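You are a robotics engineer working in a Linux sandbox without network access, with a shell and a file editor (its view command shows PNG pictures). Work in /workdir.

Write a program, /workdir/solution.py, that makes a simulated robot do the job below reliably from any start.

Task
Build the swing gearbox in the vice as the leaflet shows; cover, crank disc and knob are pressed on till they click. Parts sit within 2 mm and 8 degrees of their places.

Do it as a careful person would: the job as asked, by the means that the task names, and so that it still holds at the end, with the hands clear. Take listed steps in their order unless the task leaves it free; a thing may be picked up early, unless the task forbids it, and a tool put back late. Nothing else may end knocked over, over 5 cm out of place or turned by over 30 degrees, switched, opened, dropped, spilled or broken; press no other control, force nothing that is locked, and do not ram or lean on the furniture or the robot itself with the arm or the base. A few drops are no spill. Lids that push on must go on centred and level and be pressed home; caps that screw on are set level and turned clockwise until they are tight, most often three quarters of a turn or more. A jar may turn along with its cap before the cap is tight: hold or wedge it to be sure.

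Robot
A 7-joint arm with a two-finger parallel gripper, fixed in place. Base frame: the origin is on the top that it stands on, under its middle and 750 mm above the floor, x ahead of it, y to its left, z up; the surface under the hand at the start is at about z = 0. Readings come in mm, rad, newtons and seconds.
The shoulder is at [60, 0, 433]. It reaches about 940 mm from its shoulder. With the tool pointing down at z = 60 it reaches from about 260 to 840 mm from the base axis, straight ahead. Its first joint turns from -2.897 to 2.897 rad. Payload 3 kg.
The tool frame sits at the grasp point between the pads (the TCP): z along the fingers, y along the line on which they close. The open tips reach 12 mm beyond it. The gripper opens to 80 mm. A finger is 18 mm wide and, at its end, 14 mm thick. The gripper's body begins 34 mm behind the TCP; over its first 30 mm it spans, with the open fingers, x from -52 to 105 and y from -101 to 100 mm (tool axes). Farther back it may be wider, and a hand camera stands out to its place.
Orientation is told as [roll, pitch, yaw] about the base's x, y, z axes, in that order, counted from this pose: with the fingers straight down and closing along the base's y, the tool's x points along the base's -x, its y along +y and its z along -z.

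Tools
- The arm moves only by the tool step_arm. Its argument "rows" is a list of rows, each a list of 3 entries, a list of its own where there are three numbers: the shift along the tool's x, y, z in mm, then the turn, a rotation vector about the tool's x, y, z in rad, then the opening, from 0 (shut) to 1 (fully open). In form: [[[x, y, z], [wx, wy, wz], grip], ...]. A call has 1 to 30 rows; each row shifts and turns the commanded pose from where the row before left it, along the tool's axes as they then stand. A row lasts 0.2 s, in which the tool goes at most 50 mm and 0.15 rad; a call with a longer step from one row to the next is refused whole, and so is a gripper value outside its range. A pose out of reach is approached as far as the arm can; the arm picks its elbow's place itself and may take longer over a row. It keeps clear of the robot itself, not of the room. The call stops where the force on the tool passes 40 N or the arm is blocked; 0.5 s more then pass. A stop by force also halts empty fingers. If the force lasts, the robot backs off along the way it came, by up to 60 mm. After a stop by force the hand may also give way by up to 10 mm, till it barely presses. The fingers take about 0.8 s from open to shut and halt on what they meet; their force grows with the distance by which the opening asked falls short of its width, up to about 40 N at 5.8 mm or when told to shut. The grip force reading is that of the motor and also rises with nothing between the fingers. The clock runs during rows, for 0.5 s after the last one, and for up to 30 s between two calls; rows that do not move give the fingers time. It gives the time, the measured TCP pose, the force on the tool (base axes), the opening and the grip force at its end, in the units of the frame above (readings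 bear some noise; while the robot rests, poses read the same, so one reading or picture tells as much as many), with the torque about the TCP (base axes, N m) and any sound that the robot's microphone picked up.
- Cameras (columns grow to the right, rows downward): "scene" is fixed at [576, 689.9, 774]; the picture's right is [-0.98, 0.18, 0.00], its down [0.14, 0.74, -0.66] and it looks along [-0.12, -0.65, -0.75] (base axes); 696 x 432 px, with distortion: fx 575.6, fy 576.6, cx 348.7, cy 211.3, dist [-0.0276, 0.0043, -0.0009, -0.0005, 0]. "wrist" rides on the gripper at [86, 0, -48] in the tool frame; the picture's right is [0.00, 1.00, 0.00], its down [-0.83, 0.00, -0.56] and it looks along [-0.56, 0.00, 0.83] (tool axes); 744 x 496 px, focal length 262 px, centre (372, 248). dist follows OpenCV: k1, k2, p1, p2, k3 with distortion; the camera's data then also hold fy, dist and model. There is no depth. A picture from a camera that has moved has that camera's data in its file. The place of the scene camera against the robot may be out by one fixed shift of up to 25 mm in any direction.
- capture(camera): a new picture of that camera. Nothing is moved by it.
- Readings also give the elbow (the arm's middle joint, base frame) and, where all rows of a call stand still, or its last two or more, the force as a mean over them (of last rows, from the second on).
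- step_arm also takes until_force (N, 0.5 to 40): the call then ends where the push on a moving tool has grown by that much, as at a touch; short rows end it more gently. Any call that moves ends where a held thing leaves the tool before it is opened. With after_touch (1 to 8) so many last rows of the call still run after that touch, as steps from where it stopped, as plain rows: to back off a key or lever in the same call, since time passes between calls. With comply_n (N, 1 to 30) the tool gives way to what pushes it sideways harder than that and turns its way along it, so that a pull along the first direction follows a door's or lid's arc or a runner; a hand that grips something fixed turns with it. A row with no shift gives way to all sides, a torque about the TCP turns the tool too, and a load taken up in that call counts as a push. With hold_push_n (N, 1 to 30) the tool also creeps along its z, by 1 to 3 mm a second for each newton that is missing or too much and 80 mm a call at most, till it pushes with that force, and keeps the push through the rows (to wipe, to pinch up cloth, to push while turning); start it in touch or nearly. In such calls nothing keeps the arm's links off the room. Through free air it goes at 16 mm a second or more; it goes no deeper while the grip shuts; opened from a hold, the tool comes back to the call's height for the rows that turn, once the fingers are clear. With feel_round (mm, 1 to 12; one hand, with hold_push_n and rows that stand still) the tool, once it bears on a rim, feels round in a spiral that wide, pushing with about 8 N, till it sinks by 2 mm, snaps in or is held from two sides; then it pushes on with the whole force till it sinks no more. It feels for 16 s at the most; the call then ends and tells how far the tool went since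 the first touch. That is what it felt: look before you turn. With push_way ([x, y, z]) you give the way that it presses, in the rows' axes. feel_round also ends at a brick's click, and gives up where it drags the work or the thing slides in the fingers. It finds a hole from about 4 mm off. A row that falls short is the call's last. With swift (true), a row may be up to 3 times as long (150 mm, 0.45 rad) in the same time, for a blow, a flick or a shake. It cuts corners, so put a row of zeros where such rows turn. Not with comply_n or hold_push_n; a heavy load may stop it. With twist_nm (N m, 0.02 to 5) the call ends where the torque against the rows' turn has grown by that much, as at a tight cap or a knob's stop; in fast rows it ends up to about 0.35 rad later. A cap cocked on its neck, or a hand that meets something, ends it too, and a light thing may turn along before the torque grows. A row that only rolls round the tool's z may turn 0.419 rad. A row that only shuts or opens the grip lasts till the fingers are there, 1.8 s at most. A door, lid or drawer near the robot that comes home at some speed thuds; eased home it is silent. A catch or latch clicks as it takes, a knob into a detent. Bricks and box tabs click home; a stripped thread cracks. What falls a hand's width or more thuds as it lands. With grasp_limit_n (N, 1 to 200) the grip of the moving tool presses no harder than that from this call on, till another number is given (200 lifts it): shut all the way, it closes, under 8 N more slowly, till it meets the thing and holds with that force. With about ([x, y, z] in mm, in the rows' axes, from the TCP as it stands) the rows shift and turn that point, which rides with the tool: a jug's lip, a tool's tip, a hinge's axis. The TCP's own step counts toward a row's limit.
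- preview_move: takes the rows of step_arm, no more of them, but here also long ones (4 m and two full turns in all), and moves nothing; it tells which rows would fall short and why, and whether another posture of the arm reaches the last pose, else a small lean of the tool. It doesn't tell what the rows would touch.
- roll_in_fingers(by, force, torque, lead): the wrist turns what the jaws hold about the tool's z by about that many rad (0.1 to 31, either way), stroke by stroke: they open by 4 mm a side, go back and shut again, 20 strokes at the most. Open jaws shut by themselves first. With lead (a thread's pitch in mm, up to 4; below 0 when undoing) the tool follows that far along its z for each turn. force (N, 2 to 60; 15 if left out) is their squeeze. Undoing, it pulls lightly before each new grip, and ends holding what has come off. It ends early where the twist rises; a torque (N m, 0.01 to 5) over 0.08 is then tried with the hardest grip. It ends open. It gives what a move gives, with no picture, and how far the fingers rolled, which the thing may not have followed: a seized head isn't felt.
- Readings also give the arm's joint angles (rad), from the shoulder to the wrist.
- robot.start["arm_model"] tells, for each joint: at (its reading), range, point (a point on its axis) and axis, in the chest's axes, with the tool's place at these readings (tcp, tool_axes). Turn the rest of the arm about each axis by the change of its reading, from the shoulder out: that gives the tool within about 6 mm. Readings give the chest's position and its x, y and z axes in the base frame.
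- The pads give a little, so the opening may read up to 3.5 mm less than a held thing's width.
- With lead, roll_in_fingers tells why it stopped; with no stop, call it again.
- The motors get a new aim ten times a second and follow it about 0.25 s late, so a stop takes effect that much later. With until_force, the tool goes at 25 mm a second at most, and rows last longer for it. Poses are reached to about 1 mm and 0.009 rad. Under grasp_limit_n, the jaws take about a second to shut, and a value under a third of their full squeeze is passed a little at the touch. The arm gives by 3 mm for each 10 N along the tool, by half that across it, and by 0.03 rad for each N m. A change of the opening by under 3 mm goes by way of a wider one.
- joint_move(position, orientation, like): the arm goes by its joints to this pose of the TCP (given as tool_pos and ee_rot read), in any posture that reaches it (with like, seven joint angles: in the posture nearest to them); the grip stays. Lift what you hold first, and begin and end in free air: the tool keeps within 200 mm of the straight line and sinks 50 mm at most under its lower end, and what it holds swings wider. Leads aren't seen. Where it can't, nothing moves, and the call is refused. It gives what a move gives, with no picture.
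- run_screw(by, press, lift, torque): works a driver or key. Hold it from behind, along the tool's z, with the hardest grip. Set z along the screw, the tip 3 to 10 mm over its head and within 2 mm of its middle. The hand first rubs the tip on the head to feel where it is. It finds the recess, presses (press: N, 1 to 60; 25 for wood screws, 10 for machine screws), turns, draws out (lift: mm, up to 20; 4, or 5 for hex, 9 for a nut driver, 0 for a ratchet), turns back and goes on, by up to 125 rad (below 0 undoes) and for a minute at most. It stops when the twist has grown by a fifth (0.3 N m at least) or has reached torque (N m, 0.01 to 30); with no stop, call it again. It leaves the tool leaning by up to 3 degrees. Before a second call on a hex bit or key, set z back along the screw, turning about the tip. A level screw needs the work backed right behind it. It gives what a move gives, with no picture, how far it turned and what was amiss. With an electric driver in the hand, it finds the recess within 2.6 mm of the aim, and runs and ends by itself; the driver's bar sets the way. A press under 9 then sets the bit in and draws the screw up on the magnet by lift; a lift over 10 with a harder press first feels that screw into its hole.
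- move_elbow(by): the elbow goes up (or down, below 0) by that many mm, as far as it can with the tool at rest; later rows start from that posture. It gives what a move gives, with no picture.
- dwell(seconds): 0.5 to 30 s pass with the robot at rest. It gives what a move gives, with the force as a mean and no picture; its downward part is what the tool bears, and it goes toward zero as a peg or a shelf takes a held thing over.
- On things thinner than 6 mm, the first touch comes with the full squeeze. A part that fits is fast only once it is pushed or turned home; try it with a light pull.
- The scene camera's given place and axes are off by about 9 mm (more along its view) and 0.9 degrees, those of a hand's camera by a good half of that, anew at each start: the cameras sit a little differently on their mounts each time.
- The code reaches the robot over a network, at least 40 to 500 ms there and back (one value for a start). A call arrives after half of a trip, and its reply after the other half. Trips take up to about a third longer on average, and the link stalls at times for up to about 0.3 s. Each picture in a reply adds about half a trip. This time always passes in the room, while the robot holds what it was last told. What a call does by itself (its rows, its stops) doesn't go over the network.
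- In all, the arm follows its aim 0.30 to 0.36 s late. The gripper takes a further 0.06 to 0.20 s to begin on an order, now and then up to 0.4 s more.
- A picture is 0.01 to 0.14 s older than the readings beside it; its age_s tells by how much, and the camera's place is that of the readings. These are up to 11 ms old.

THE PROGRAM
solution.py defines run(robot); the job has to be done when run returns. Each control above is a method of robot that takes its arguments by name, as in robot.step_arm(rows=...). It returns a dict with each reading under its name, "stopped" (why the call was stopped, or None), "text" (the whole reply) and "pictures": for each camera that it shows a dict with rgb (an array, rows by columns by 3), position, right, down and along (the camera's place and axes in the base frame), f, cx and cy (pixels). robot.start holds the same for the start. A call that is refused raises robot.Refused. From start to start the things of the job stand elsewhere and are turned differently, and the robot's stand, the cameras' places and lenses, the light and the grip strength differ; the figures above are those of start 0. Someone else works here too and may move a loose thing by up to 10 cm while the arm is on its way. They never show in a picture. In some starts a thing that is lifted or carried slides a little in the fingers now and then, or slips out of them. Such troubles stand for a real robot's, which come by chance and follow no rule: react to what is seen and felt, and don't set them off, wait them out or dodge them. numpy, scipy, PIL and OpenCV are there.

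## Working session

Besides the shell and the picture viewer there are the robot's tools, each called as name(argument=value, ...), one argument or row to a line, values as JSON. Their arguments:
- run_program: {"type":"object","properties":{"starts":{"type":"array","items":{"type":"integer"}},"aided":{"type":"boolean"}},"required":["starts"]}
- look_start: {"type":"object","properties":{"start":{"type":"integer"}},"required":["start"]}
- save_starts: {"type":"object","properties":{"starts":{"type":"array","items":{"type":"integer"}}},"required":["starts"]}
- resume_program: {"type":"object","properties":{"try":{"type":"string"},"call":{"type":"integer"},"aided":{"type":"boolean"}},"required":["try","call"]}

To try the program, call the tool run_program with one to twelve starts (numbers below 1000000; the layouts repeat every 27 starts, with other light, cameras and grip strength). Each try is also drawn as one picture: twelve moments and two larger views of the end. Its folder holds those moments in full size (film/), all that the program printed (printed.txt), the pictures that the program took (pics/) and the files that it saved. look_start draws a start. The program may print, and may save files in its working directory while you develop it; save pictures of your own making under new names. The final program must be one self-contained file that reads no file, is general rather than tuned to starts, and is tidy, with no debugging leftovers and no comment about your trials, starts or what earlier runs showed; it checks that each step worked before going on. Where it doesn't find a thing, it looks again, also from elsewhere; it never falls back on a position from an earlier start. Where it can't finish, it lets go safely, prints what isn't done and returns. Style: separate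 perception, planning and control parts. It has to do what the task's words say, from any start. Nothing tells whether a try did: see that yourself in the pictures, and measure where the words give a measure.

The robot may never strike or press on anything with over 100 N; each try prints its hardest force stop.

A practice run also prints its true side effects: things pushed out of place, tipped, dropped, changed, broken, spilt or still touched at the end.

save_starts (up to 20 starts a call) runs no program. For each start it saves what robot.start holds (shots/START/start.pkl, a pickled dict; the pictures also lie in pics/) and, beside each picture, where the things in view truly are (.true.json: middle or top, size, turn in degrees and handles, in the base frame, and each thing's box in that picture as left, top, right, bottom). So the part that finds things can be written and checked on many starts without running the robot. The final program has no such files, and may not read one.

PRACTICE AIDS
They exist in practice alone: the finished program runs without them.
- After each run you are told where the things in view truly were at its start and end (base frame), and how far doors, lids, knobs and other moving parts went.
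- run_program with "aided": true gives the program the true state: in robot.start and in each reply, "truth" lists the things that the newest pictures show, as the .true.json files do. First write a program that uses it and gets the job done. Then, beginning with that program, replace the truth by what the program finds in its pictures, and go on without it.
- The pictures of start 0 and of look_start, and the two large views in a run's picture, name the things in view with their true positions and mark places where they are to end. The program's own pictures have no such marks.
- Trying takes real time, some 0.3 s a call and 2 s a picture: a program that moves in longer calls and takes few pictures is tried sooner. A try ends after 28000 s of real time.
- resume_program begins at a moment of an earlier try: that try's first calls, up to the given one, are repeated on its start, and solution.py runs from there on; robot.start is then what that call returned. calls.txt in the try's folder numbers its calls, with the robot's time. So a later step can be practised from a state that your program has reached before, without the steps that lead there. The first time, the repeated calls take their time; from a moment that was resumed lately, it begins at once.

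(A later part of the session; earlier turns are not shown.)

View /workdir/v/a.png

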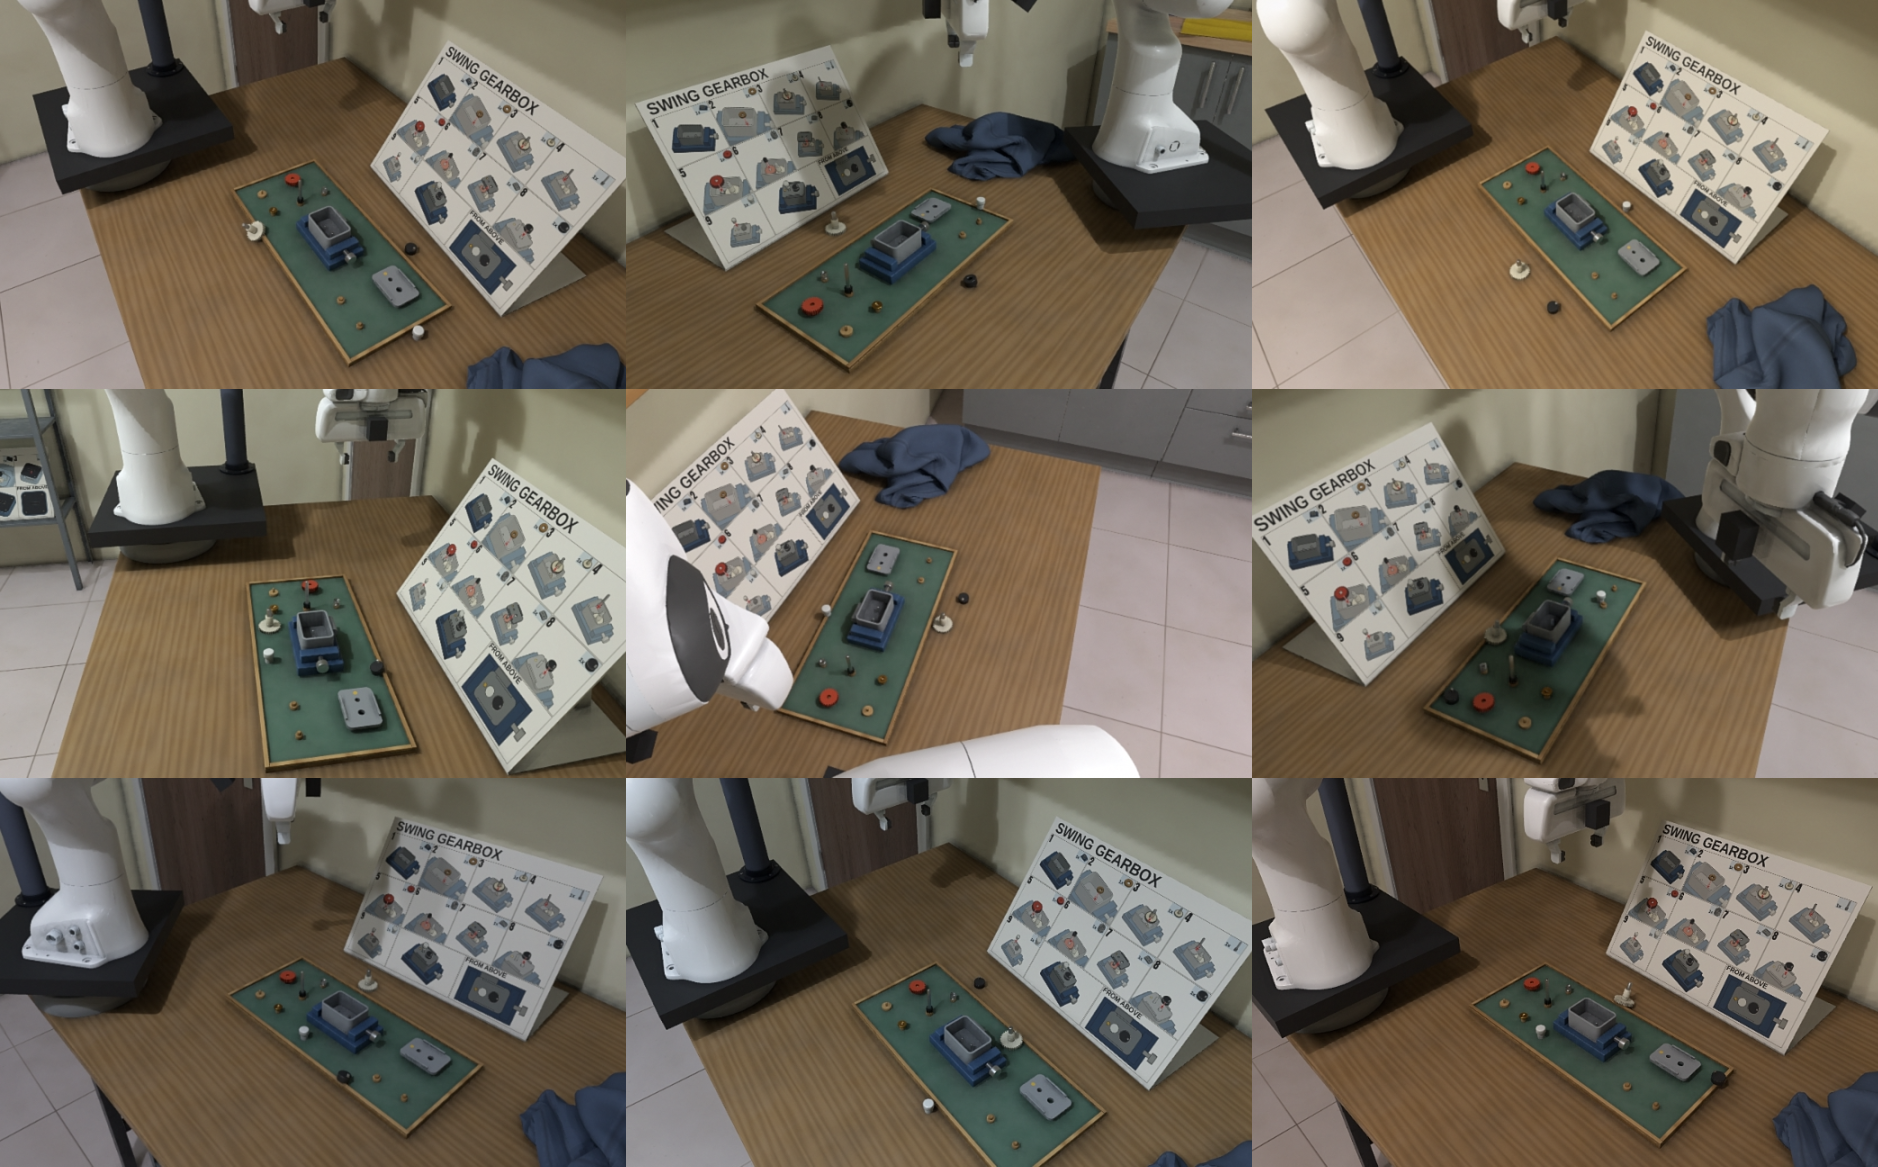

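View /workdir/v/b.png

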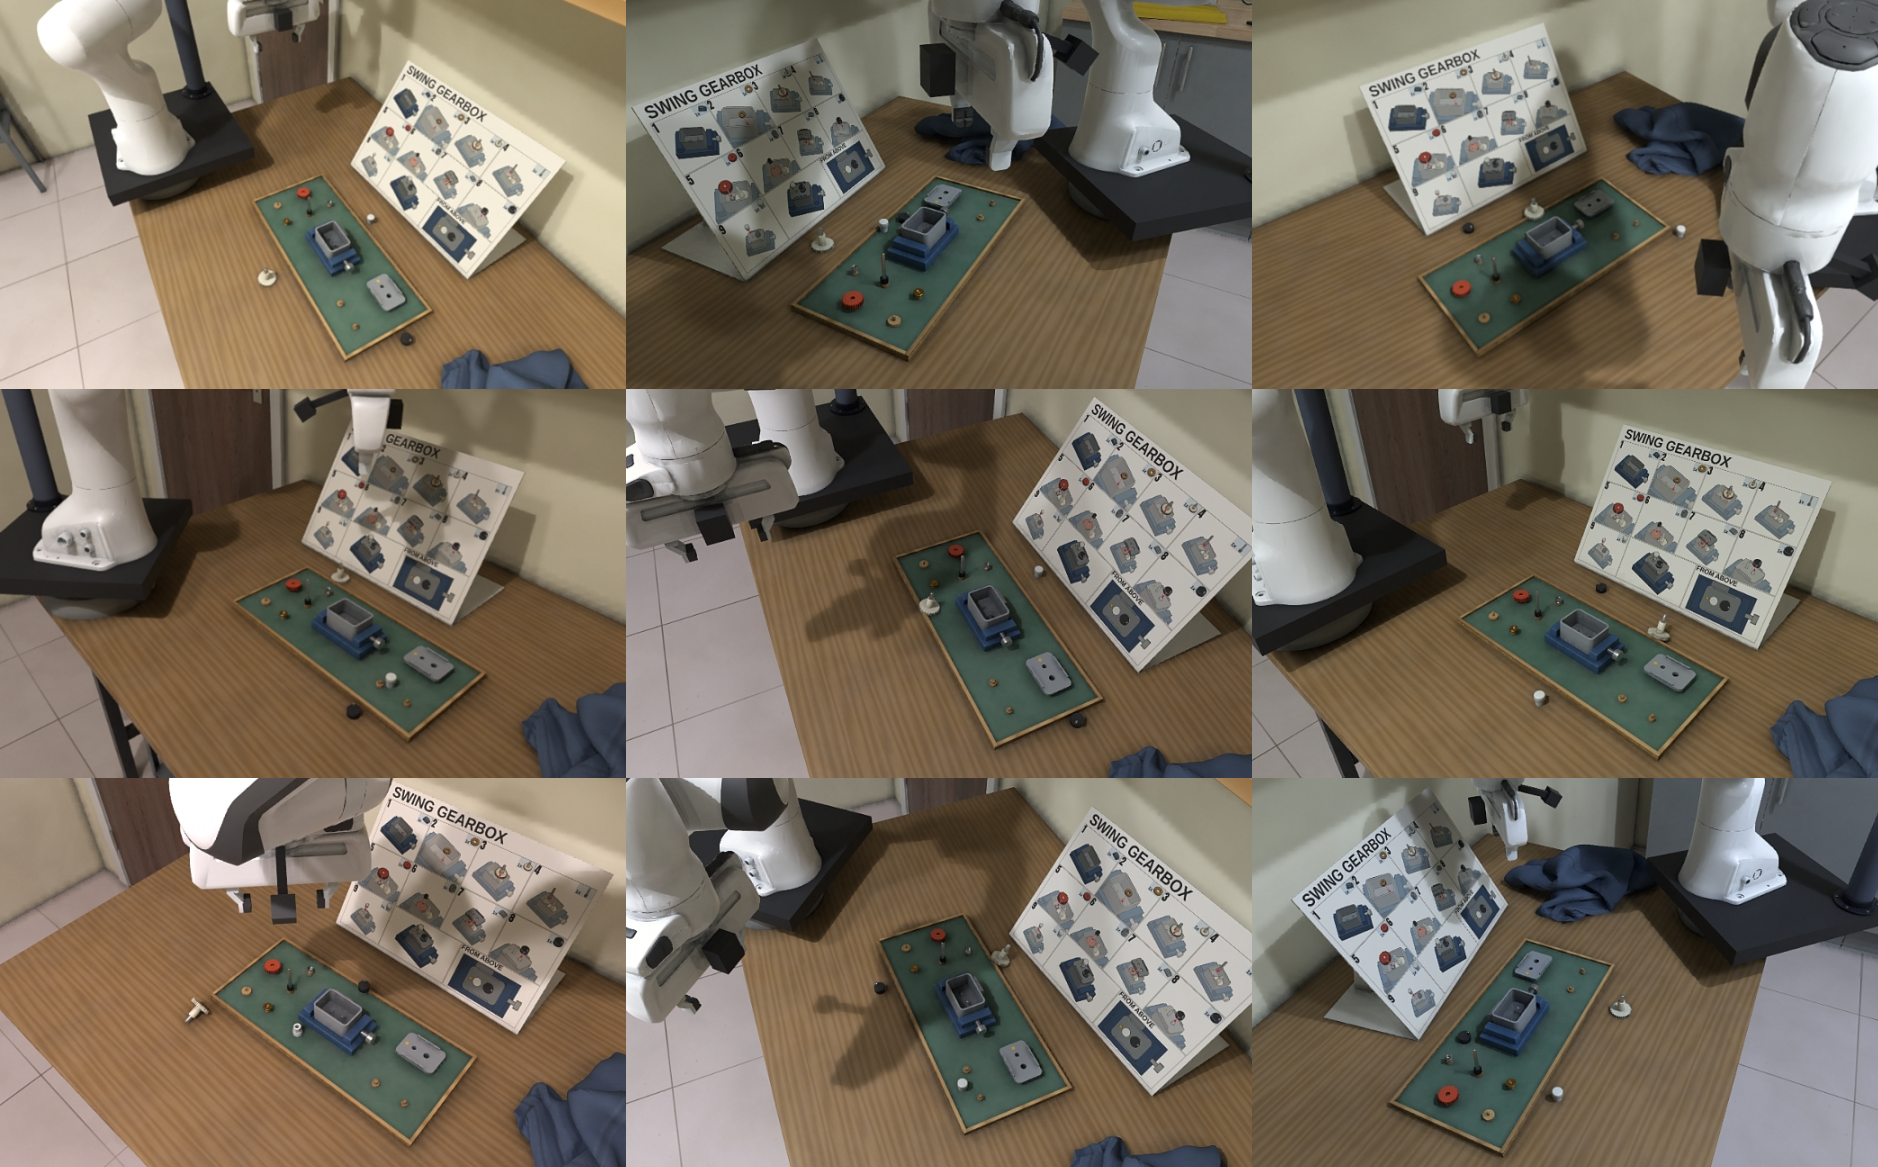

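```bash
cd /workdir; cat > dev/layouts.py <<'E'
import json,pickle,numpy as np,sys
for s in map(int,sys.argv[1:]):
    d=pickle.load(open(f'shots/{s}/start.pkl','rb'))
    T={}
    for c in('scene','wrist'):
        for t in json.load(open(f'shots/{s}/pics/000_{c}.true.json'))['things']: T[t['name']]=t
    tr=T['gearbox cover']; a=np.radians(tr['yaw']); R=np.array([[np.cos(a),np.sin(a)],[-np.sin(a),np.cos(a)]])
    c=np.array(tr['centre'][:2])-R.T@[145,40]
    o=f"{s} tcp{np.round(d['tool_pos']).astype(int).tolist()} tray{c.round()} {tr['yaw']} :"
    for n,t in sorted(T.items()):
        if n in('crank disc','crank gear','pull knob') or 'leaf' in n or 'shorts' in n:
            o+=f" {n.split()[1][:4]}{np.round(R@(np.array(t['centre'][:2])-c)).astype(int).tolist()} z{t['centre'][2]:.0f} T{t.get('tilt')} |"
    print(o)
E
python dev/layouts.py $(seq 0 27); grep -h -o '{"name": "blue[^}]*}' shots/*/pics/*true.json
```

```text
0 tcp[472, 288, 310] tray[541. 166.] -135.0 : disc[-63, 64] z16 T0 | gear[117, -152] z21 T0 | knob[-99, -128] z11 T0 |
1 tcp[239, 334, 236] tray[500. 215.] 0.0 : disc[208, 50] z19 T21 | gear[79, -136] z21 T0 | leaf[98, 263] z133 T0 | knob[200, -55] z19 T180 |
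2 tcp[294, 386, 295] tray[541. 166.] -135.0 : disc[253, -43] z8 T0 | gear[-235, -70] z27 T37 | knob[25, 55] z19 T180 |
3 tcp[378, 335, 344] tray[505. 131.] -135.0 : disc[1, -115] z8 T0 | gear[-197, 125] z21 T0 | knob[-62, 110] z11 T0 |
4 tcp[234, 330, 277] tray[500. 215.] 0.0 : disc[209, 90] z21 T0 | gear[120, 120] z26 T25 | leaf[58, 287] z133 T0 | knob[179, -115] z11 T0 |
5 tcp[489, 14, 272] tray[541. 166.] -135.0 : work[455, 75] z29 TNone | disc[-42, 135] z6 T162 | gear[17, -119] z21 T0 | leaf[49, 306] z133 T0 | knob[-112, -123] z11 T0 |
6 tcp[348, 226, 334] tray[450. 265.] 0.0 : disc[270, -72] z8 T0 | gear[-167, 81] z31 T11 | leaf[-65, 300] z133 T0 | knob[86, 149] z11 T0 |
7 tcp[507, 41, 326] tray[500. 215.] 0.0 : disc[272, -34] z8 T0 | gear[-249, -108] z21 T0 | knob[-7, 159] z11 T0 |
8 tcp[404, -255, 260] tray[ 450. -265.] 180.0 : disc[63, -83] z18 T15 | gear[-66, 128] z21 T0 | leaf[32, 284] z133 T0 | knob[96, -13] z19 T180 |
9 tcp[450, 30, 308] tray[541. 166.] -135.0 : work[455, 75] z29 TNone | disc[-41, 110] z13 T55 | gear[-208, 72] z33 T17 | leaf[78, 275] z133 T0 | knob[-91, -123] z11 T0 |
10 tcp[173, 372, 300] tray[450. 265.] 0.0 : disc[87, 122] z8 T0 | gear[-88, -115] z27 T38 | leaf[72, 273] z133 T0 | knob[231, 20] z11 T0 |
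11 tcp[439, 130, 359] tray[541. 166.] -135.0 : disc[27, -130] z6 T162 | gear[2, 157] z21 T0 | knob[216, -27] z24 T0 |
12 tcp[172, 410, 277] tray[450. 265.] 0.0 : disc[120, -151] z8 T0 | gear[18, -153] z21 T0 | leaf[58, 272] z133 T0 | knob[35, 114] z11 T0 |
13 tcp[176, 413, 236] tray[450. 265.] 0.0 : disc[67, 87] z19 T19 | gear[-72, -67] z29 T0 | leaf[59, 290] z133 T0 | knob[15, -76] z19 T0 |
14 tcp[133, 308, 323] tray[450. 265.] 0.0 : disc[106, -144] z8 T0 | gear[36, -121] z21 T0 | knob[-13, 97] z24 T0 |
15 tcp[317, 368, 299] tray[470.  96.] -135.0 : disc[-184, 73] z16 T0 | gear[-40, 82] z31 T11 | knob[132, -40] z19 T0 |
16 tcp[408, -48, 348] tray[ 505. -131.] -45.0 : disc[86, -88] z19 T22 | gear[-61, 132] z21 T0 | leaf[21, 295] z133 T0 | knob[-30, -68] z19 T0 |
17 tcp[92, 400, 264] tray[450. 265.] 0.0 : disc[-122, 131] z8 T0 | gear[26, 75] z31 T9 | knob[45, -113] z11 T0 |
18 tcp[331, 354, 296] tray[450. 265.] 0.0 : disc[215, 57] z21 T0 | gear[-20, 121] z26 T25 | leaf[58, 302] z133 T0 | knob[-62, -62] z19 T0 |
19 tcp[91, 323, 324] tray[450. 265.] 0.0 : disc[240, 23] z8 T0 | gear[-7, -153] z21 T0 | knob[-31, 123] z11 T0 |
20 tcp[454, 327, 339] tray[435.  60.] -135.0 : disc[50, 71] z16 T0 | gear[-75, 158] z21 T0 | knob[6, 85] z19 T0 |
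21 tcp[273, 475, 324] tray[505. 131.] -135.0 : disc[-84, 152] z8 T0 | gear[35, 97] z34 T0 | knob[226, -120] z11 T0 |
22 tcp[514, -64, 320] tray[ 505. -131.] -45.0 : disc[129, -118] z8 T0 | gear[-148, 127] z21 T0 | leaf[-108, 263] z133 T0 | knob[131, -38] z19 T0 |
23 tcp[444, -151, 307] tray[500. 215.] 0.0 : disc[232, 42] z8 T0 | gear[-69, -81] z31 T11 | knob[-64, 149] z11 T0 |
24 tcp[66, 411, 261] tray[450. 265.] 0.0 : disc[-91, 159] z8 T0 | gear[75, 122] z26 T23 | knob[27, -134] z11 T0 |
25 tcp[493, 244, 341] tray[541. 166.] -135.0 : disc[-13, 94] z21 T0 | gear[-211, -147] z11 T112 | knob[-42, -58] z19 T180 |
26 tcp[262, -393, 314] tray[ 505. -131.] -45.0 : disc[-106, -130] z8 T0 | gear[-77, 122] z26 T24 | knob[146, -70] z19 T0 |
27 tcp[480, -71, 236] tray[541. 166.] -135.0 : work[455, 75] z29 TNone | disc[-63, 64] z16 T0 | gear[117, -152] z21 T0 | leaf[99, 263] z133 T0 | knob[-99, -128] z11 T0 |
{"name": "blue work shorts", "centre": [272.0, -209.0, 29.0], "corners": [[73.0, -176.0, 8.0], [118.0, -254.0, 40.0], [440.0, -289.0, 19.0], [355.0, -88.0, 10.0]], "top_z": 100.0, "own_corners": [[216.0, -217.0, 2.0], [291.0, -278.0, 1.0], [291.0, -285.0, 35.0], [211.0, -271.0, 1.0]], "lies_open": 0.24, "neck": [343.0, -264.0, 55.0], "box": [280, 74, 450, 160]}
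{"name": "blue work shorts", "centre": [272.0, -209.0, 29.0], "corners": [[73.0, -176.0, 8.0], [118.0, -254.0, 40.0], [440.0, -289.0, 19.0], [355.0, -88.0, 10.0]], "top_z": 100.0, "own_corners": [[216.0, -217.0, 2.0], [291.0, -278.0, 1.0], [291.0, -285.0, 35.0], [211.0, -271.0, 1.0]], "lies_open": 0.24, "neck": [343.0, -264.0, 55.0], "box": [9, 0, 344, 123]}
{"name": "blue work shorts", "centre": [272.0, -209.0, 29.0], "corners": [[73.0, -176.0, 8.0], [118.0, -254.0, 40.0], [440.0, -289.0, 19.0], [355.0, -88.0, 10.0]], "top_z": 100.0, "own_corners": [[216.0, -217.0, 2.0], [291.0, -278.0, 1.0], [291.0, -285.0, 35.0], [211.0, -271.0, 1.0]], "lies_open": 0.24, "neck": [343.0, -264.0, 55.0], "box": [351, 123, 524, 199]}
{"name": "blue work shorts", "centre": [272.0, -209.0, 29.0], "corners": [[73.0, -176.0, 8.0], [118.0, -254.0, 40.0], [440.0, -289.0, 19.0], [355.0, -88.0, 10.0]], "top_z": 100.0, "own_corners": [[216.0, -217.0, 2.0], [291.0, -278.0, 1.0], [291.0, -285.0, 35.0], [211.0, -271.0, 1.0]], "lies_open": 0.24, "neck": [343.0, -264.0, 55.0], "box": [0, 0, 259, 115]}
{"name": "blue work shorts", "centre": [272.0, -209.0, 29.0], "corners": [[73.0, -176.0, 8.0], [118.0, -254.0, 40.0], [440.0, -289.0, 19.0], [355.0, -88.0, 10.0]], "top_z": 100.0, "own_corners": [[216.0, -217.0, 2.0], [291.0, -278.0, 1.0], [291.0, -285.0, 35.0], [211.0, -271.0, 1.0]], "lies_open": 0.24, "neck": [343.0, -264.0, 55.0], "box": [341, 56, 512, 149]}
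{"name": "blue work shorts", "centre": [272.0, -209.0, 29.0], "corners": [[73.0, -176.0, 8.0], [118.0, -254.0, 40.0], [440.0, -289.0, 19.0], [355.0, -88.0, 10.0]], "top_z": 100.0, "own_corners": [[216.0, -217.0, 2.0], [291.0, -278.0, 1.0], [291.0, -285.0, 35.0], [211.0, -271.0, 1.0]], "lies_open": 0.24, "neck": [343.0, -264.0, 55.0], "box": [0, 0, 262, 148]}
```

look_start(
  start=25,
)

```text
time_s: 0.0
tool_pos: [492.9, 243.7, 341.4]
ee_rot: [0.0, 0.0, 0.0]
ft_force: [-0.3, -1.2, 0.0]
ft_torque: [0.0, 0.02, 0.01]
grip_width: 80.3
grip_force: 0.0
joint angles: [0.496, -0.031, 0.017, 2.356, 0.0, 0.815, 0.513]
elbow: [123.1, 39.1, 751.4]
chest position: [0.0, -0.0, 432.9]
chest axes: [[1.0, -0.0002, 0.0], [0.0002, 1.0, 0.0], [0.0, 0.0, 1.0]]
pictures: runs/003_start25/pics/000_scene.png, runs/003_start25/pics/000_wrist.png
```

View /workdir/runs/003_start25/pics/000_scene.png

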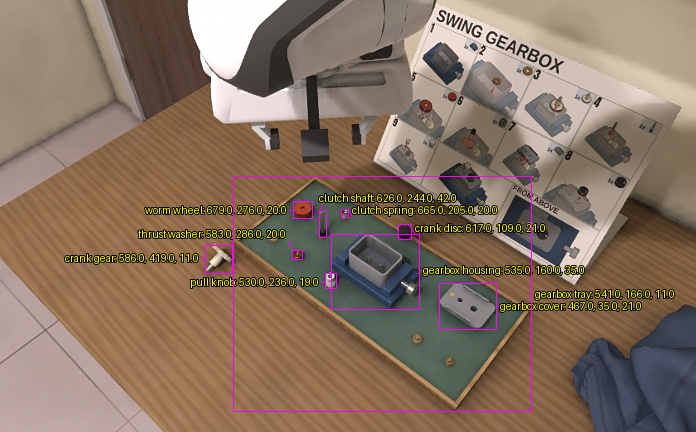

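View /workdir/runs/003_start25/pics/000_wrist.png

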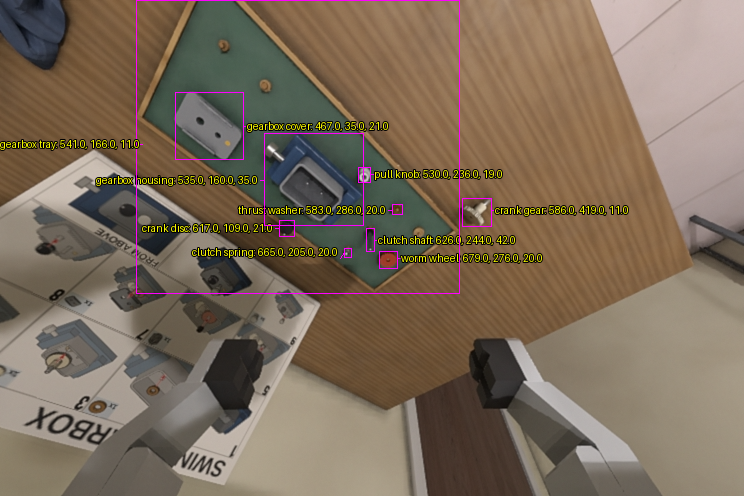

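```bash
cd /workdir; python - <<'E'
import pickle,numpy as np
from scipy.spatial.transform import Rotation as Ro
np.set_printoptions(precision=3,suppress=True)
for s in range(28):
    d=pickle.load(open(f'shots/{s}/start.pkl','rb'))
    R=Ro.from_euler('xyz',d['ee_rot']).as_matrix()@np.diag([-1,1,-1])
    w=d['pictures']['wrist']; sc=d['pictures']['scene']
    print(s,(R.T@(w['position']-d['tool_pos'])).round(1),R.T@w['along'],R.T@w['right'],w['f'],w['rgb'].shape,w.get('dist'),'| sc',sc['f'],sc['rgb'].shape,sc.get('model'),sc['position'], d['joint angles'][-1])
E
```

```text
0 [ 85.8  -0.1 -48.4] [-0.563 -0.     0.827] [0.001 1.    0.   ] 262.1 (496, 744, 3) None | sc 575.6 (432, 696, 3) radial [576.  689.9 774. ] 0.611
1 [ 86.2   0.5 -49.3] [-0.562 -0.001  0.827] [-0.001  1.     0.001] 262.1 (496, 744, 3) None | sc 575.6 (432, 696, 3) radial [ 973.5 -331.6  608.9] 1.073
2 [ 86.2  -0.4 -49.3] [-0.564  0.001  0.826] [0.001 1.    0.   ] 262.1 (496, 744, 3) None | sc 557.8 (432, 696, 3) radial [545.9 726.8 781.5] 1.021
3 [ 85.9  -0.5 -49.3] [-0.562  0.001  0.827] [ 0.     1.    -0.001] 262.1 (496, 744, 3) None | sc 575.6 (432, 696, 3) radial [716.3 558.  806.9] 0.805
4 [ 86.1   0.4 -49.1] [-0.561 -0.     0.828] [-0.  1.  0.] 262.1 (496, 744, 3) None | sc 568.9 (432, 696, 3) radial [ 875.5 -325.5  594.4] 1.075
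5 [ 85.9   0.4 -49.1] [-0.562 -0.001  0.827] [-0.002  1.     0.   ] 262.1 (496, 744, 3) None | sc 575.6 (432, 696, 3) radial [639.4 855.5 562.4] 0.038
6 [ 85.8   0.2 -49.1] [-0.562 -0.     0.827] [-0.  1.  0.] 262.1 (496, 744, 3) None | sc 556.7 (432, 696, 3) radial [ 919.  -163.   762.8] 0.648
7 [ 85.8  -0.3 -49.3] [-0.562  0.001  0.827] [ 0.001  1.    -0.001] 262.1 (496, 744, 3) None | sc 513.5 (432, 696, 3) radial [1128.1   23.4  612.6] 0.086
8 [ 85.8   0.4 -49.6] [-0.561 -0.002  0.828] [0.    1.    0.002] 262.1 (496, 744, 3) None | sc 575.6 (432, 696, 3) radial [895.2 106.2 753.6] -0.637
9 [ 86.3  -0.2 -49.3] [-0.562 -0.001  0.827] [-0.     1.     0.001] 262.1 (496, 744, 3) None | sc 575.6 (432, 696, 3) radial [589.4 687.7 810.2] 0.063
10 [ 86.5   0.2 -49.3] [-0.562 -0.     0.827] [-0.001  1.     0.   ] 262.1 (496, 744, 3) None | sc 538.9 (432, 696, 3) radial [939.8 -66.5 691.6] 1.267
11 [ 86.4   0.2 -49.3] [-0.563  0.001  0.827] [ 0.     1.    -0.001] 262.1 (496, 744, 3) None | sc 575.6 (432, 696, 3) radial [571.5 858.9 569.5] 0.321
12 [ 86.1   0.3 -49.1] [-0.562 -0.001  0.827] [0.    1.    0.001] 262.1 (496, 744, 3) None | sc 527.5 (432, 696, 3) radial [ 883.2 -126.   804.8] 1.3
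13 [ 86.3  -0.1 -49.2] [-0.562 -0.     0.827] [-0.001  1.     0.   ] 262.1 (496, 744, 3) None | sc 575.6 (432, 696, 3) radial [1111.3  143.8  580.5] 1.297
14 [ 86.2   0.  -49.2] [-0.562  0.     0.827] [ 0.  1. -0.] 262.1 (496, 744, 3) None | sc 575.6 (432, 696, 3) radial [-39.4   5.8 861.6] 0.756
15 [ 86.2  -0.2 -49. ] [-0.562 -0.001  0.827] [-0.001  1.     0.001] 262.1 (496, 744, 3) None | sc 575.6 (432, 696, 3) radial [650.1 698.3 642.9] 0.956
16 [ 85.9  -0.5 -49.4] [-0.56   0.     0.828] [-0.     1.    -0.001] 262.1 (496, 744, 3) None | sc 575.6 (432, 696, 3) radial [ 485.8 -814.1  633.1] -0.134
17 [ 86.2   0.2 -49.3] [-0.562  0.003  0.827] [ 0.002  1.    -0.002] 262.1 (496, 744, 3) None | sc 575.6 (432, 696, 3) radial [ 864.7 -100.5  725.4] 1.454
18 [ 85.8   0.2 -49.1] [-0.562 -0.001  0.827] [0.    1.    0.001] 262.1 (496, 744, 3) None | sc 575.6 (432, 696, 3) radial [ 883.6 -233.2  630.3] 0.911
19 [ 86.3   0.3 -49.3] [-0.562 -0.001  0.827] [0.001 1.    0.001] 262.1 (496, 744, 3) None | sc 447.0 (432, 696, 3) radial [884.9 -21.8 747.5] 0.981
20 [ 85.6  -0.2 -49.5] [-0.561 -0.001  0.827] [-0.001  1.     0.001] 262.1 (496, 744, 3) None | sc 575.6 (432, 696, 3) radial [622.8 728.7 554.4] 0.693
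21 [ 86.5   0.1 -49.3] [-0.562 -0.002  0.827] [-0.002  1.     0.001] 262.1 (496, 744, 3) None | sc 575.6 (432, 696, 3) radial [417.5 765.  737. ] 1.152
22 [ 85.6   0.4 -49.3] [-0.562  0.001  0.827] [ 0.001  1.    -0.001] 262.1 (496, 744, 3) None | sc 575.6 (432, 696, 3) radial [ 446.9 -846.5  603.7] -0.063
23 [ 85.8  -0.2 -49.2] [-0.563 -0.001  0.827] [0.001 1.    0.001] 262.1 (496, 744, 3) None | sc 575.6 (432, 696, 3) radial [993.2 -95.3 767.9] -0.197
24 [ 86.2   0.1 -49.3] [-0.561  0.     0.828] [0. 1. 0.] 262.1 (496, 744, 3) None | sc 575.6 (432, 696, 3) radial [ 859.2 -248.2  610.7] 1.499
25 [ 86.1   0.6 -49.1] [-0.562 -0.     0.827] [0.001 1.    0.001] 262.1 (496, 744, 3) None | sc 575.6 (432, 696, 3) radial [  1.9 240.6 757.9] 0.513
26 [ 85.7   0.  -49.2] [-0.562  0.001  0.827] [ 0.002  1.    -0.   ] 262.1 (496, 744, 3) None | sc 575.6 (432, 696, 3) radial [ 673.9 -636.7  829.2] -1.096
27 [ 85.5   0.  -49.7] [-0.562  0.     0.827] [-0.002  1.    -0.001] 262.1 (496, 744, 3) None | sc 575.6 (432, 696, 3) radial [671.3 752.6 684.6] -0.168
```

```bash
cd /workdir; cat > dev/xlib.py <<'E'
import numpy as np, pickle, os, time, cv2
from scipy.spatial.transform import Rotation as Ro
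np.set_printoptions(precision=2,suppress=True,linewidth=200)
D=np.diag([-1.,1,-1])
def Rz(a): return Ro.from_rotvec([0,0,a]).as_matrix()
def Ry(a): return Ro.from_rotvec([0,a,0]).as_matrix()
def Rx(a): return Ro.from_rotvec([a,0,0]).as_matrix()
rad=np.radians
CAM_T=np.array([86.,0,-49.2]); CAM_R=np.array([[0,1,0],[-.827,0,-.562],[-.562,0,.827]]).T
def ori(yaw,pitch=0,roll=0):
    "pitch>0: fingers point forward (away from camera side)"
    return Rz(rad(yaw))@Ry(-rad(pitch))@Rx(rad(roll))@D
class X:
    def __init__(s,robot,grip=1.0):
        s.r=robot; s.grip=grip; s.n=0; s.log=[]; s.take(robot.start); s.cp,s.cR=s.p.copy(),s.R.copy()
    def take(s,o):
        s.o=o
        if 'tool_pos' in o:
            s.p=np.array(o['tool_pos'],float); s.R=Ro.from_euler('xyz',o['ee_rot']).as_matrix()@D
        return o
    def say(s,tag=''):
        o=s.o
        print(tag,'t',o['time_s'],'p',s.p,'err',s.p-s.cp,'rerr',1000*Ro.from_matrix(s.R@s.cR.T).as_rotvec(),'F',o['ft_force'],'T',o['ft_torque'],'w',o['grip_width'],o['grip_force'],'stop',o['stopped'],[l for l in o['text'].split('\n') if 'sound' in l or 'click' in l])
    def rows(s,p,R,v=40,w=.14):
        rv=Ro.from_matrix(s.cR.T@R).as_rotvec(); d=np.array(p)-s.cp
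        n=int(max(1,np.ceil(np.linalg.norm(d)/v),np.ceil(np.linalg.norm(rv)/w)))
        out=[]; Rc=s.cR
        for i in range(n):
            out.append([(Rc.T@d/n).tolist(),(rv/n).tolist(),s.grip]); Rc=Rc@Ro.from_rotvec(rv/n).as_matrix()
        return out
    def go(s,p,R=None,v=40,w=.14,hold=0,**kw):
        R=s.cR if R is None else R
        rows=s.rows(p,R,v,w)+[[[0,0,0],[0,0,0],s.grip]]*hold
        for i in range(0,len(rows),30):
            o=s.take(s.r.step_arm(rows=rows[i:i+30],**kw))
            if o['stopped']: 
                print('STOP',o['stopped']); s.cp,s.cR=s.p.copy(),s.R.copy(); return o
        s.cp,s.cR=np.array(p,float),R
        return o
    def jaw(s,mm,n=1,**kw):
        s.grip=mm/80
        return s.take(s.r.step_arm(rows=[[[0,0,0],[0,0,0],s.grip]]*n,**kw))
    def snap(s,tag,cam='wrist',fresh=True):
        o=s.r.capture(camera=cam) if fresh else s.o
        pic=dict(o['pictures'][cam]); pic.update(p=s.p.copy(),R=s.R.copy(),tag=tag,truth=o.get('truth'),q=s.o['joint angles'],w=s.o['grip_width'])
        cv2.imwrite(f'x{s.n:03d}_{tag}.png',pic['rgb'][...,::-1]); pic['file']=f'x{s.n:03d}_{tag}.png'; s.n+=1
        s.log.append({k:v for k,v in pic.items() if k!='rgb'}); pickle.dump(s.log,open('log.pkl','wb'))
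        return pic
    def view(s,target,dist,R,tag,px=(0,0)):
        d=R@CAM_R@np.array([px[0]/262.,px[1]/262.,1]); d/=np.linalg.norm(d)
        s.go(np.array(target)-dist*d-R@CAM_T,R,hold=1); s.say(tag); return s.snap(tag)
E
cat > dev/e1.py <<'E'
def run(robot):
    print(os.getcwd(),os.listdir('.'),os.path.exists('/workdir/dev'),[a for a in dir(robot) if not a.startswith('_')])
    x=X(robot)
    print(robot.start.get('truth'))
    o=x.go(x.p+[20,-50,30]); print(o['text']); print(list(o.keys()),list(o['pictures'].keys())); x.say()
    o=robot.capture(camera='wrist'); print(o['text']); print(list(o.keys()))
    o=x.take(robot.dwell(seconds=1)); print(o['text']); x.say()
    x.go([500,200,300],ori(82,0))
    L=np.array([558,502,0.]); A=Rz(rad(-8))
    for u,h,d in[(0,.5,260),(-130,.75,150),(0,.75,150),(130,.75,150),(130,.42,150),(0,.42,150),(-130,.42,150)]:
        x.view(L+A@[u,-96+141*h,265*h],d,ori(82,22),'leaf')
    for u,h,d in[(-100,.2,160),(100,.2,160)]:
        x.view(L+A@[u,-96+141*h,265*h],d,ori(82,0),'leaf',px=(0,-80))
    x.go([500,200,250],ori(0,0))
    C=np.array([500,215,0.])
    x.view(C,300,ori(0,-25),'top')
    x.view(C+[0,0,40],130,ori(0,-30),'housing')
    x.view(C+[0,0,40],110,ori(0,-10),'housing')
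    x.go(x.cp+[0,0,80])
    x.view(C+[145,40,25],110,ori(0,-25),'cover')
    x.go(x.cp+[0,0,100])
    x.view(C+[-130,5,25],150,ori(0,-25),'parts')
E
cat dev/xlib.py dev/e1.py > solution.py
```

```text
(no output)
```

run_program(
  starts=[4],
  aided=true,
)

```text
start 4: the program ran to its end; ended at 40 s after 35 calls; force stops 0; side effects: none; picture: runs/004_start4/film.png
truly, at the start (base frame, mm): thrust washer middle [385.0, 160.0, 20.0], turned 0.0 degrees; crank gear middle [620.0, 335.0, 26.0], turned 33.0 degrees; clutch shaft middle [385.0, 220.0, 42.0], turned 0.0 degrees; worm wheel middle [325.0, 235.0, 20.0], turned 0.0 degrees; clutch spring middle [385.0, 275.0, 20.0], turned 0.0 degrees; gearbox cover middle [645.0, 255.0, 21.0], turned 0.0 degrees; crank disc middle [709.0, 305.0, 21.0], turned -68.0 degrees; pull knob middle [679.0, 100.0, 11.0], turned 131.0 degrees; gearbox housing middle [508.0, 215.0, 35.0], turned 0.0 degrees; gearbox tray middle [500.0, 215.0, 11.0], turned 0.0 degrees; gearbox leaflet middle [558.0, 502.0, 133.0], turned -8.0 degrees
truly, at the end (base frame, mm): thrust washer middle [385.0, 160.0, 20.0], turned 0.0 degrees; crank gear middle [620.0, 335.0, 26.0], turned 33.0 degrees; clutch shaft middle [385.0, 220.0, 42.0], turned 0.0 degrees; worm wheel middle [325.0, 235.0, 20.0], turned 0.0 degrees; clutch spring middle [385.0, 275.0, 20.0], turned 0.0 degrees; gearbox cover middle [645.0, 255.0, 21.0], turned 0.0 degrees; crank disc middle [709.0, 305.0, 21.0], turned -68.0 degrees; pull knob middle [679.0, 100.0, 11.0], turned 131.0 degrees; gearbox housing middle [508.0, 215.0, 35.0], turned 0.0 degrees; gearbox tray middle [500.0, 215.0, 11.0], turned 0.0 degrees; gearbox leaflet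 middle [558.0, 502.0, 133.0], turned -8.0 degrees
ed one []
STOP stopped in row 2: the arm was blocked; the commanded pose is now the measured one
leaf t 14.6 p [515.8 275.5 274.2] err [0. 0. 0.] rerr [0. 0. 0.] F [-0.4, 0.2, -0.4] T [0.01, -0.04, 0.04] w 80.0 0.0 stop stopped in row 2: the arm was blocked; the commanded pose is now the measured one []
STOP stopped in row 2: the arm was blocked; the commanded pose is now the measured one
leaf t 16.0 p [516.5 275.1 273.9] err [0. 0. 0.] rerr [0. 0. 0.] F [-1.0, -0.5, 0.5] T [0.1, 0.01, 0.02] w 80.0 0.0 stop stopped in row 2: the arm was blocked; the commanded pose is now the measured one []
STOP stopped in row 2: the arm was blocked; the commanded pose is now the measured one
leaf t 17.5 p [515.8 276.1 273.1] err [0. 0. 0.] rerr [0. 0. 0.] F [0.2, -0.2, -0.3] T [0.01, 0.04, -0.02] w 80.0 0.1 stop stopped in row 2: the arm was blocked; the commanded pose is now the measured one []
STOP stopped in row 2: the arm was blocked (forearm on something outside); the commanded pose is now the measured one
leaf t 18.9 p [516.2 276.2 272.8] err [0. 0. 0.] rerr [0. 0. 0.] F [-0.3, -0.5, 0.0] T [0.01, 0.0, 0.0] w 80.0 0.1 stop stopped in row 2: the arm was blocked (forearm on something outside); the commanded pose is now the measured one []
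STOP stopped in row 2: the arm was blocked; the commanded pose is now the measured one
leaf t 21.2 p [521.2 263.9 265.5] err [0. 0. 0.] rerr [0. 0. 0.] F [-0.5, -0.1, -0.2] T [-0.01, 0.03, 0.01] w 80.0 0.2 stop stopped in row 2: the arm was blocked; the commanded pose is now the measured one []
top t 26.3 p [508.3 214.9 215.8] err [-0.89 -0.1   0.59] rerr [ 1.82 -3.33  2.16] F [-0.7, 0.8, -0.2] T [0.01, -0.02, 0.0] w 80.0 0.0 stop None []
housing t 28.6 p [541.1 213.9  84.4] err [ 0.74 -1.1   0.36] rerr [-1.73 -0.6  -0.  ] F [0.1, 0.3, -0.4] T [-0.03, -0.04, 0.01] w 80.0 0.0 stop None []
STOP stopped in row 3: the arm was blocked (upper arm on something outside); the commanded pose is now the measured one
housing t 31.1 p [538.  214.1  80.4] err [0. 0. 0.] rerr [0. 0. 0.] F [0.1, 0.3, 0.1] T [-0.02, 0.0, -0.02] w 80.0 0.0 stop stopped in row 3: the arm was blocked (upper arm on something outside); the commanded pose is now the measured one []
cover t 34.8 p [683.6 254.1  53.2] err [-0.97 -0.9   0.55] rerr [-1.81  1.67  0.85] F [0.1, 0.5, 1.1] T [0.01, 0.01, 0.02] w 80.0 0.1 stop None []
parts t 39.5 p [403.4 218.7  93. ] err [ 0.23 -1.3   0.86] rerr [-1.81 -1.33  0.84] F [0.2, 0.1, -0.2] T [-0.02, 0.03, 0.02] w 80.0 0.1 stop None []
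```

```bash
cd /workdir; ls runs/004_start4 runs/004_start4/*/ | head -120; cut -c1-600 runs/004_start4/printed.txt; cut -c1-200 runs/004_start4/calls.txt
```

```text
runs/004_start4:
calls.txt
film
film.png
log.pkl
pics
printed.txt
solution.py
x000_leaf.png
x001_leaf.png
x002_leaf.png
x003_leaf.png
x004_leaf.png
x005_leaf.png
x006_leaf.png
x007_leaf.png
x008_leaf.png
x009_top.png
x010_housing.png
x011_housing.png
x012_cover.png
x013_parts.png

runs/004_start4/film/:
00_0s.png
01_6s.png
02_6s.png
03_12s.png
04_17s.png
05_17s.png
06_24s.png
07_24s.png
08_31s.png
09_37s.png
10_37s.png
11_40s.png

runs/004_start4/pics/:
000_scene.json
000_scene.png
000_wrist.json
000_wrist.png
002_wrist.json
002_wrist.png
007_wrist.json
007_wrist.png
009_wrist.json
009_wrist.png
012_wrist.json
012_wrist.png
014_wrist.json
014_wrist.png
016_wrist.json
016_wrist.png
018_wrist.json
018_wrist.png
021_wrist.json
021_wrist.png
023_wrist.json
023_wrist.png
025_wrist.json
025_wrist.png
029_wrist.json
029_wrist.png
031_wrist.json
031_wrist.png
034_wrist.json
034_wrist.png
037_wrist.json
037_wrist.png
041_wrist.json
041_wrist.png
/workdir/runs/004_start4 ['.link', 'solution.py', 'printed.txt', 'pics'] True ['Refused', 'start']
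[{'name': 'thrust washer', 'centre': [385.0, 160.0, 20.0], 'size': [16.0, 16.0, 3.0], 'yaw': 0.0, 'tilt': 0, 'foot_top_z': [18.0, 21.0]}, {'name': 'crank gear', 'centre': [620.0, 335.0, 26.0], 'size': [36.0, 36.0, 41.0], 'yaw': 33.0, 'tilt': 25, 'foot_top_z': [-3.0, 55.0]}, {'name': 'clutch shaft', 'centre': [385.0, 220.0, 42.0], 'size': [10.0, 10.0, 56.0], 'yaw': 0.0, 'tilt': 0, 'foot_top_z': [14.0, 70.0]}, {'name': 'worm wheel', 'centre': [325.0, 235.0, 20.0], 'size': [29.0, 29.0, 8.0], 'yaw': 0.0, 'tilt': 0, 'foot_top_z': [16.0, 24.0]}, {'name': 'clutch spring', 'centre': [385.0, 275.0, 20.
time_s: 1.2
tool_pos: [253.6, 278.3, 306.1]
ee_rot: [0.002, 0.002, 0.0]
ft_force: [0.4, -0.3, -0.7]
ft_torque: [0.0, 0.01, 0.0]
grip_width: 80.0
grip_force: 0.1
joint angles: [0.984, -0.438, -0.026, 2.882, -0.014, 0.698, 0.972]
elbow: [28.8, -49.0, 756.8]
joints allow a turn about the tool's z of: [1.571, -5.411]
chest position: [0.1, -0.0, 433.0]
chest axes: [[1.0, 0.0, 0.0], [0.0, 1.0, 0.0], [0.0, 0.0, 1.0]]
['stopped', 'text', 'time_s', 'tool_pos', 'ee_rot', 'ft_force', 'ft_torque', 'grip_width', 'grip_force', 'joint angles', 'elbow', "joints allow a turn about the tool's z of", 'chest position', 'chest axes', 'truth', 'pictures'] []
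 t 1.2 p [253.6 278.3 306.1] err [-0.1 -1.5 -0.7] rerr [2. 2. 1.] F [0.4, -0.3, -0.7] T [0.0, 0.01, 0.0] w 80.0 0.1 stop None []
taken
['stopped', 'text', 'taken', 'truth', 'pictures']
time_s: 3.3
tool_pos: [253.6, 278.3, 306.1]
ee_rot: [0.0, 0.0, -0.001]
ft_force: [0.4, 0.6, 0.9]
mean force: [0.0, -0.05, 0.17]
ft_torque: [0.01, 0.01, -0.03]
grip_width: 80.0
grip_force: 0.1
joint angles: [0.984, -0.436, -0.024, 2.88, -0.016, 0.698, 0.976]
elbow: [26.4, -50.1, 752.9]
chest position: [0.1, -0.0, 433.0]
chest axes: [[1.0, 0.0, 0.0], [0.0, 1.0, 0.0], [0.0, 0.0, 1.0]]
 t 3.3 p [253.6 278.3 306.1] err [-0.1 -1.5 -0.7] rerr [0. 0. 0.] F [0.4, 0.6, 0.9] T [0.01, 0.01, -0.03] w 80.0 0.1 stop None []
STOP stopped in row 5: the arm was blocked; the commanded pose is now the measured one
leaf t 8.7 p [519.  261.6 275.3] err [0. 0. 0.] rerr [0. 0. 0.] F [-0.1, 0.7, -0.5] T [0.01, 0.0, 0.03] w 80.0 0.0 stop stopped in row 5: the arm was blocked; the commanded pose is now the measured one []
STOP stopped in row 3: the arm was blocked (forearm on something outside); the commanded pose is now the measured one
leaf t 10.3 p [513.6 275.7 275. ] err [0. 0. 0.] rerr [0. 0. 0.] F [-0.1, 0.1, 0.5] T [0.02, -0.04, 0.01] w 80.0 0.1 stop stopped in row 3: the arm was blocked (forearm on something outside); the commanded pose is now the measured one []
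STOP stopped in row 2: the arm was blocked (forearm on something outside); the commanded pose is now the measured one
leaf t 11.7 p [514.1 275.5 275.2] err [0. 0. 0.] rerr [0. 0. 0.] F [-0.6, 0.0, 0.3] T [0.02, -0.02, -0.02] w 80.0 0.0 stop stopped in row 2: the arm was blocked (forearm on something outside); the commanded pose is now the measured one []
STOP stopped in row 2: the arm was blocked; the commanded pose is now the measured one
leaf t 13.2 p [515.2 275.3 274.9] err [0. 0. 0.] rerr [0. 0. 0.] F [0.0, 0.0, -0.6] T [0.0, -0.03, -0.01] w 80.0 0.1 stop stopped in row 2: the arm was blocked; the commanded pose is now the measured one []
STOP stopped in row 2: the arm was blocked; the commanded pose is now the measured one
leaf t 14.6 p [515.8 275.5 274.2] err [0. 0. 0.] rerr [0. 0. 0.] F [-0.4, 0.2, -0.4] T [0.01, -0.04, 0.04] w 80.0 0.0 stop stopped in row 2: the arm was blocked; the commanded pose is now the measured one []
STOP stopped in row 2: the arm was blocked; the commanded pose is now the measured one
leaf t 16.0 p [516.5 275.1 273.9] err [0. 0. 0.] rerr [0. 0. 0.] F [-1.0, -0.5, 0.5] T [0.1, 0.01, 0.02] w 80.0 0.0 stop stopped in row 2: the arm was blocked; the commanded pose is now the measured one []
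STOP stopped in row 2: the arm was blocked; the commanded pose is now the measured one
leaf t 17.5 p [515.8 276.1 273.1] err [0. 0. 0.] rerr [0. 0. 0.] F [0.2, -0.2, -0.3] T [0.01, 0.04, -0.02] w 80.0 0.1 stop stopped in row 2: the arm was blocked; the commanded pose is now the measured one []
STOP stopped in row 2: the arm was blocked (forearm on something outside); the commanded pose is now the measured one
leaf t 18.9 p [516.2 276.2 272.8] err [0. 0. 0.] rerr [0. 0. 0.] F [-0.3, -0.5, 0.0] T [0.01, 0.0, 0.0] w 80.0 0.1 stop stopped in row 2: the arm was blocked (forearm on something outside); the commanded pose is now the measured one []
STOP stopped in row 2: the arm was blocked; the commanded pose is now the measured one
leaf t 21.2 p [521.2 263.9 265.5] err [0. 0. 0.] rerr [0. 0. 0.] F [-0.5, -0.1, -0.2] T [-0.01, 0.03, 0.01] w 80.0 0.2 stop stopped in row 2: the arm was blocked; the commanded pose is now the measured one []
top t 26.3 p [508.3 214.9 215.8] err [-0.89 -0.1   0.59] rerr [ 1.82 -3.33  2.16] F [-0.7, 0.8, -0.2] T [0.01, -0.02, 0.0] w 80.0 0.0 stop None []
housing t 28.6 p [541.1 213.9  84.4] err [ 0.74 -1.1   0.36] rerr [-1.73 -0.6  -0.  ] F [0.1, 0.3, -0.4] T [-0.03, -0.04, 0.01] w 80.0 0.0 stop None []
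STOP stopped in row 3: the arm was blocked (upper arm on something outside); the commanded pose is now the measured one
housing t 31.1 p [538.  214.1  80.4] err [0. 0. 0.] rerr [0. 0. 0.] F [0.1, 0.3, 0.1] T [-0.02, 0.0, -0.02] w 80.0 0.0 stop stopped in row 3: the arm was blocked (upper arm on something outside); the commanded pose is now the measured one []
cover t 34.8 p [683.6 254.1  53.2] err [-0.97 -0.9   0.55] rerr [-1.81  1.67  0.85] F [0.1, 0.5, 1.1] T [0.01, 0.01, 0.02] w 80.0 0.1 stop None []
parts t 39.5 p [403.4 218.7  93. ] err [ 0.23 -1.3   0.86] rerr [-1.81 -1.33  0.84] F [0.2, 0.1, -0.2] T [-0.02, 0.03, 0.02] w 80.0 0.1 stop None []
1 1.2 s step_arm
2 1.4 s capture
3 3.3 s dwell
4 6.4 s step_arm
5 8.7 s step_arm
6 9.0 s capture
7 10.3 s step_arm
8 10.5 s capture
9 11.7 s step_arm
10 12.0 s capture
11 13.2 s step_arm
12 13.4 s capture
13 14.6 s step_arm
14 14.8 s capture
15 16.0 s step_arm
16 16.2 s capture
17 17.5 s step_arm
18 17.7 s capture
19 18.9 s step_arm
20 19.1 s capture
21 21.2 s step_arm
22 21.4 s capture
23 24.4 s step_arm
24 26.3 s step_arm
25 26.5 s capture
26 28.6 s step_arm
27 28.8 s capture
28 31.1 s step_arm
29 31.3 s capture
30 32.8 s step_arm
31 34.8 s step_arm
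32 35.1 s capture
33 36.8 s step_arm
34 39.5 s step_arm
35 39.7 s capture
```

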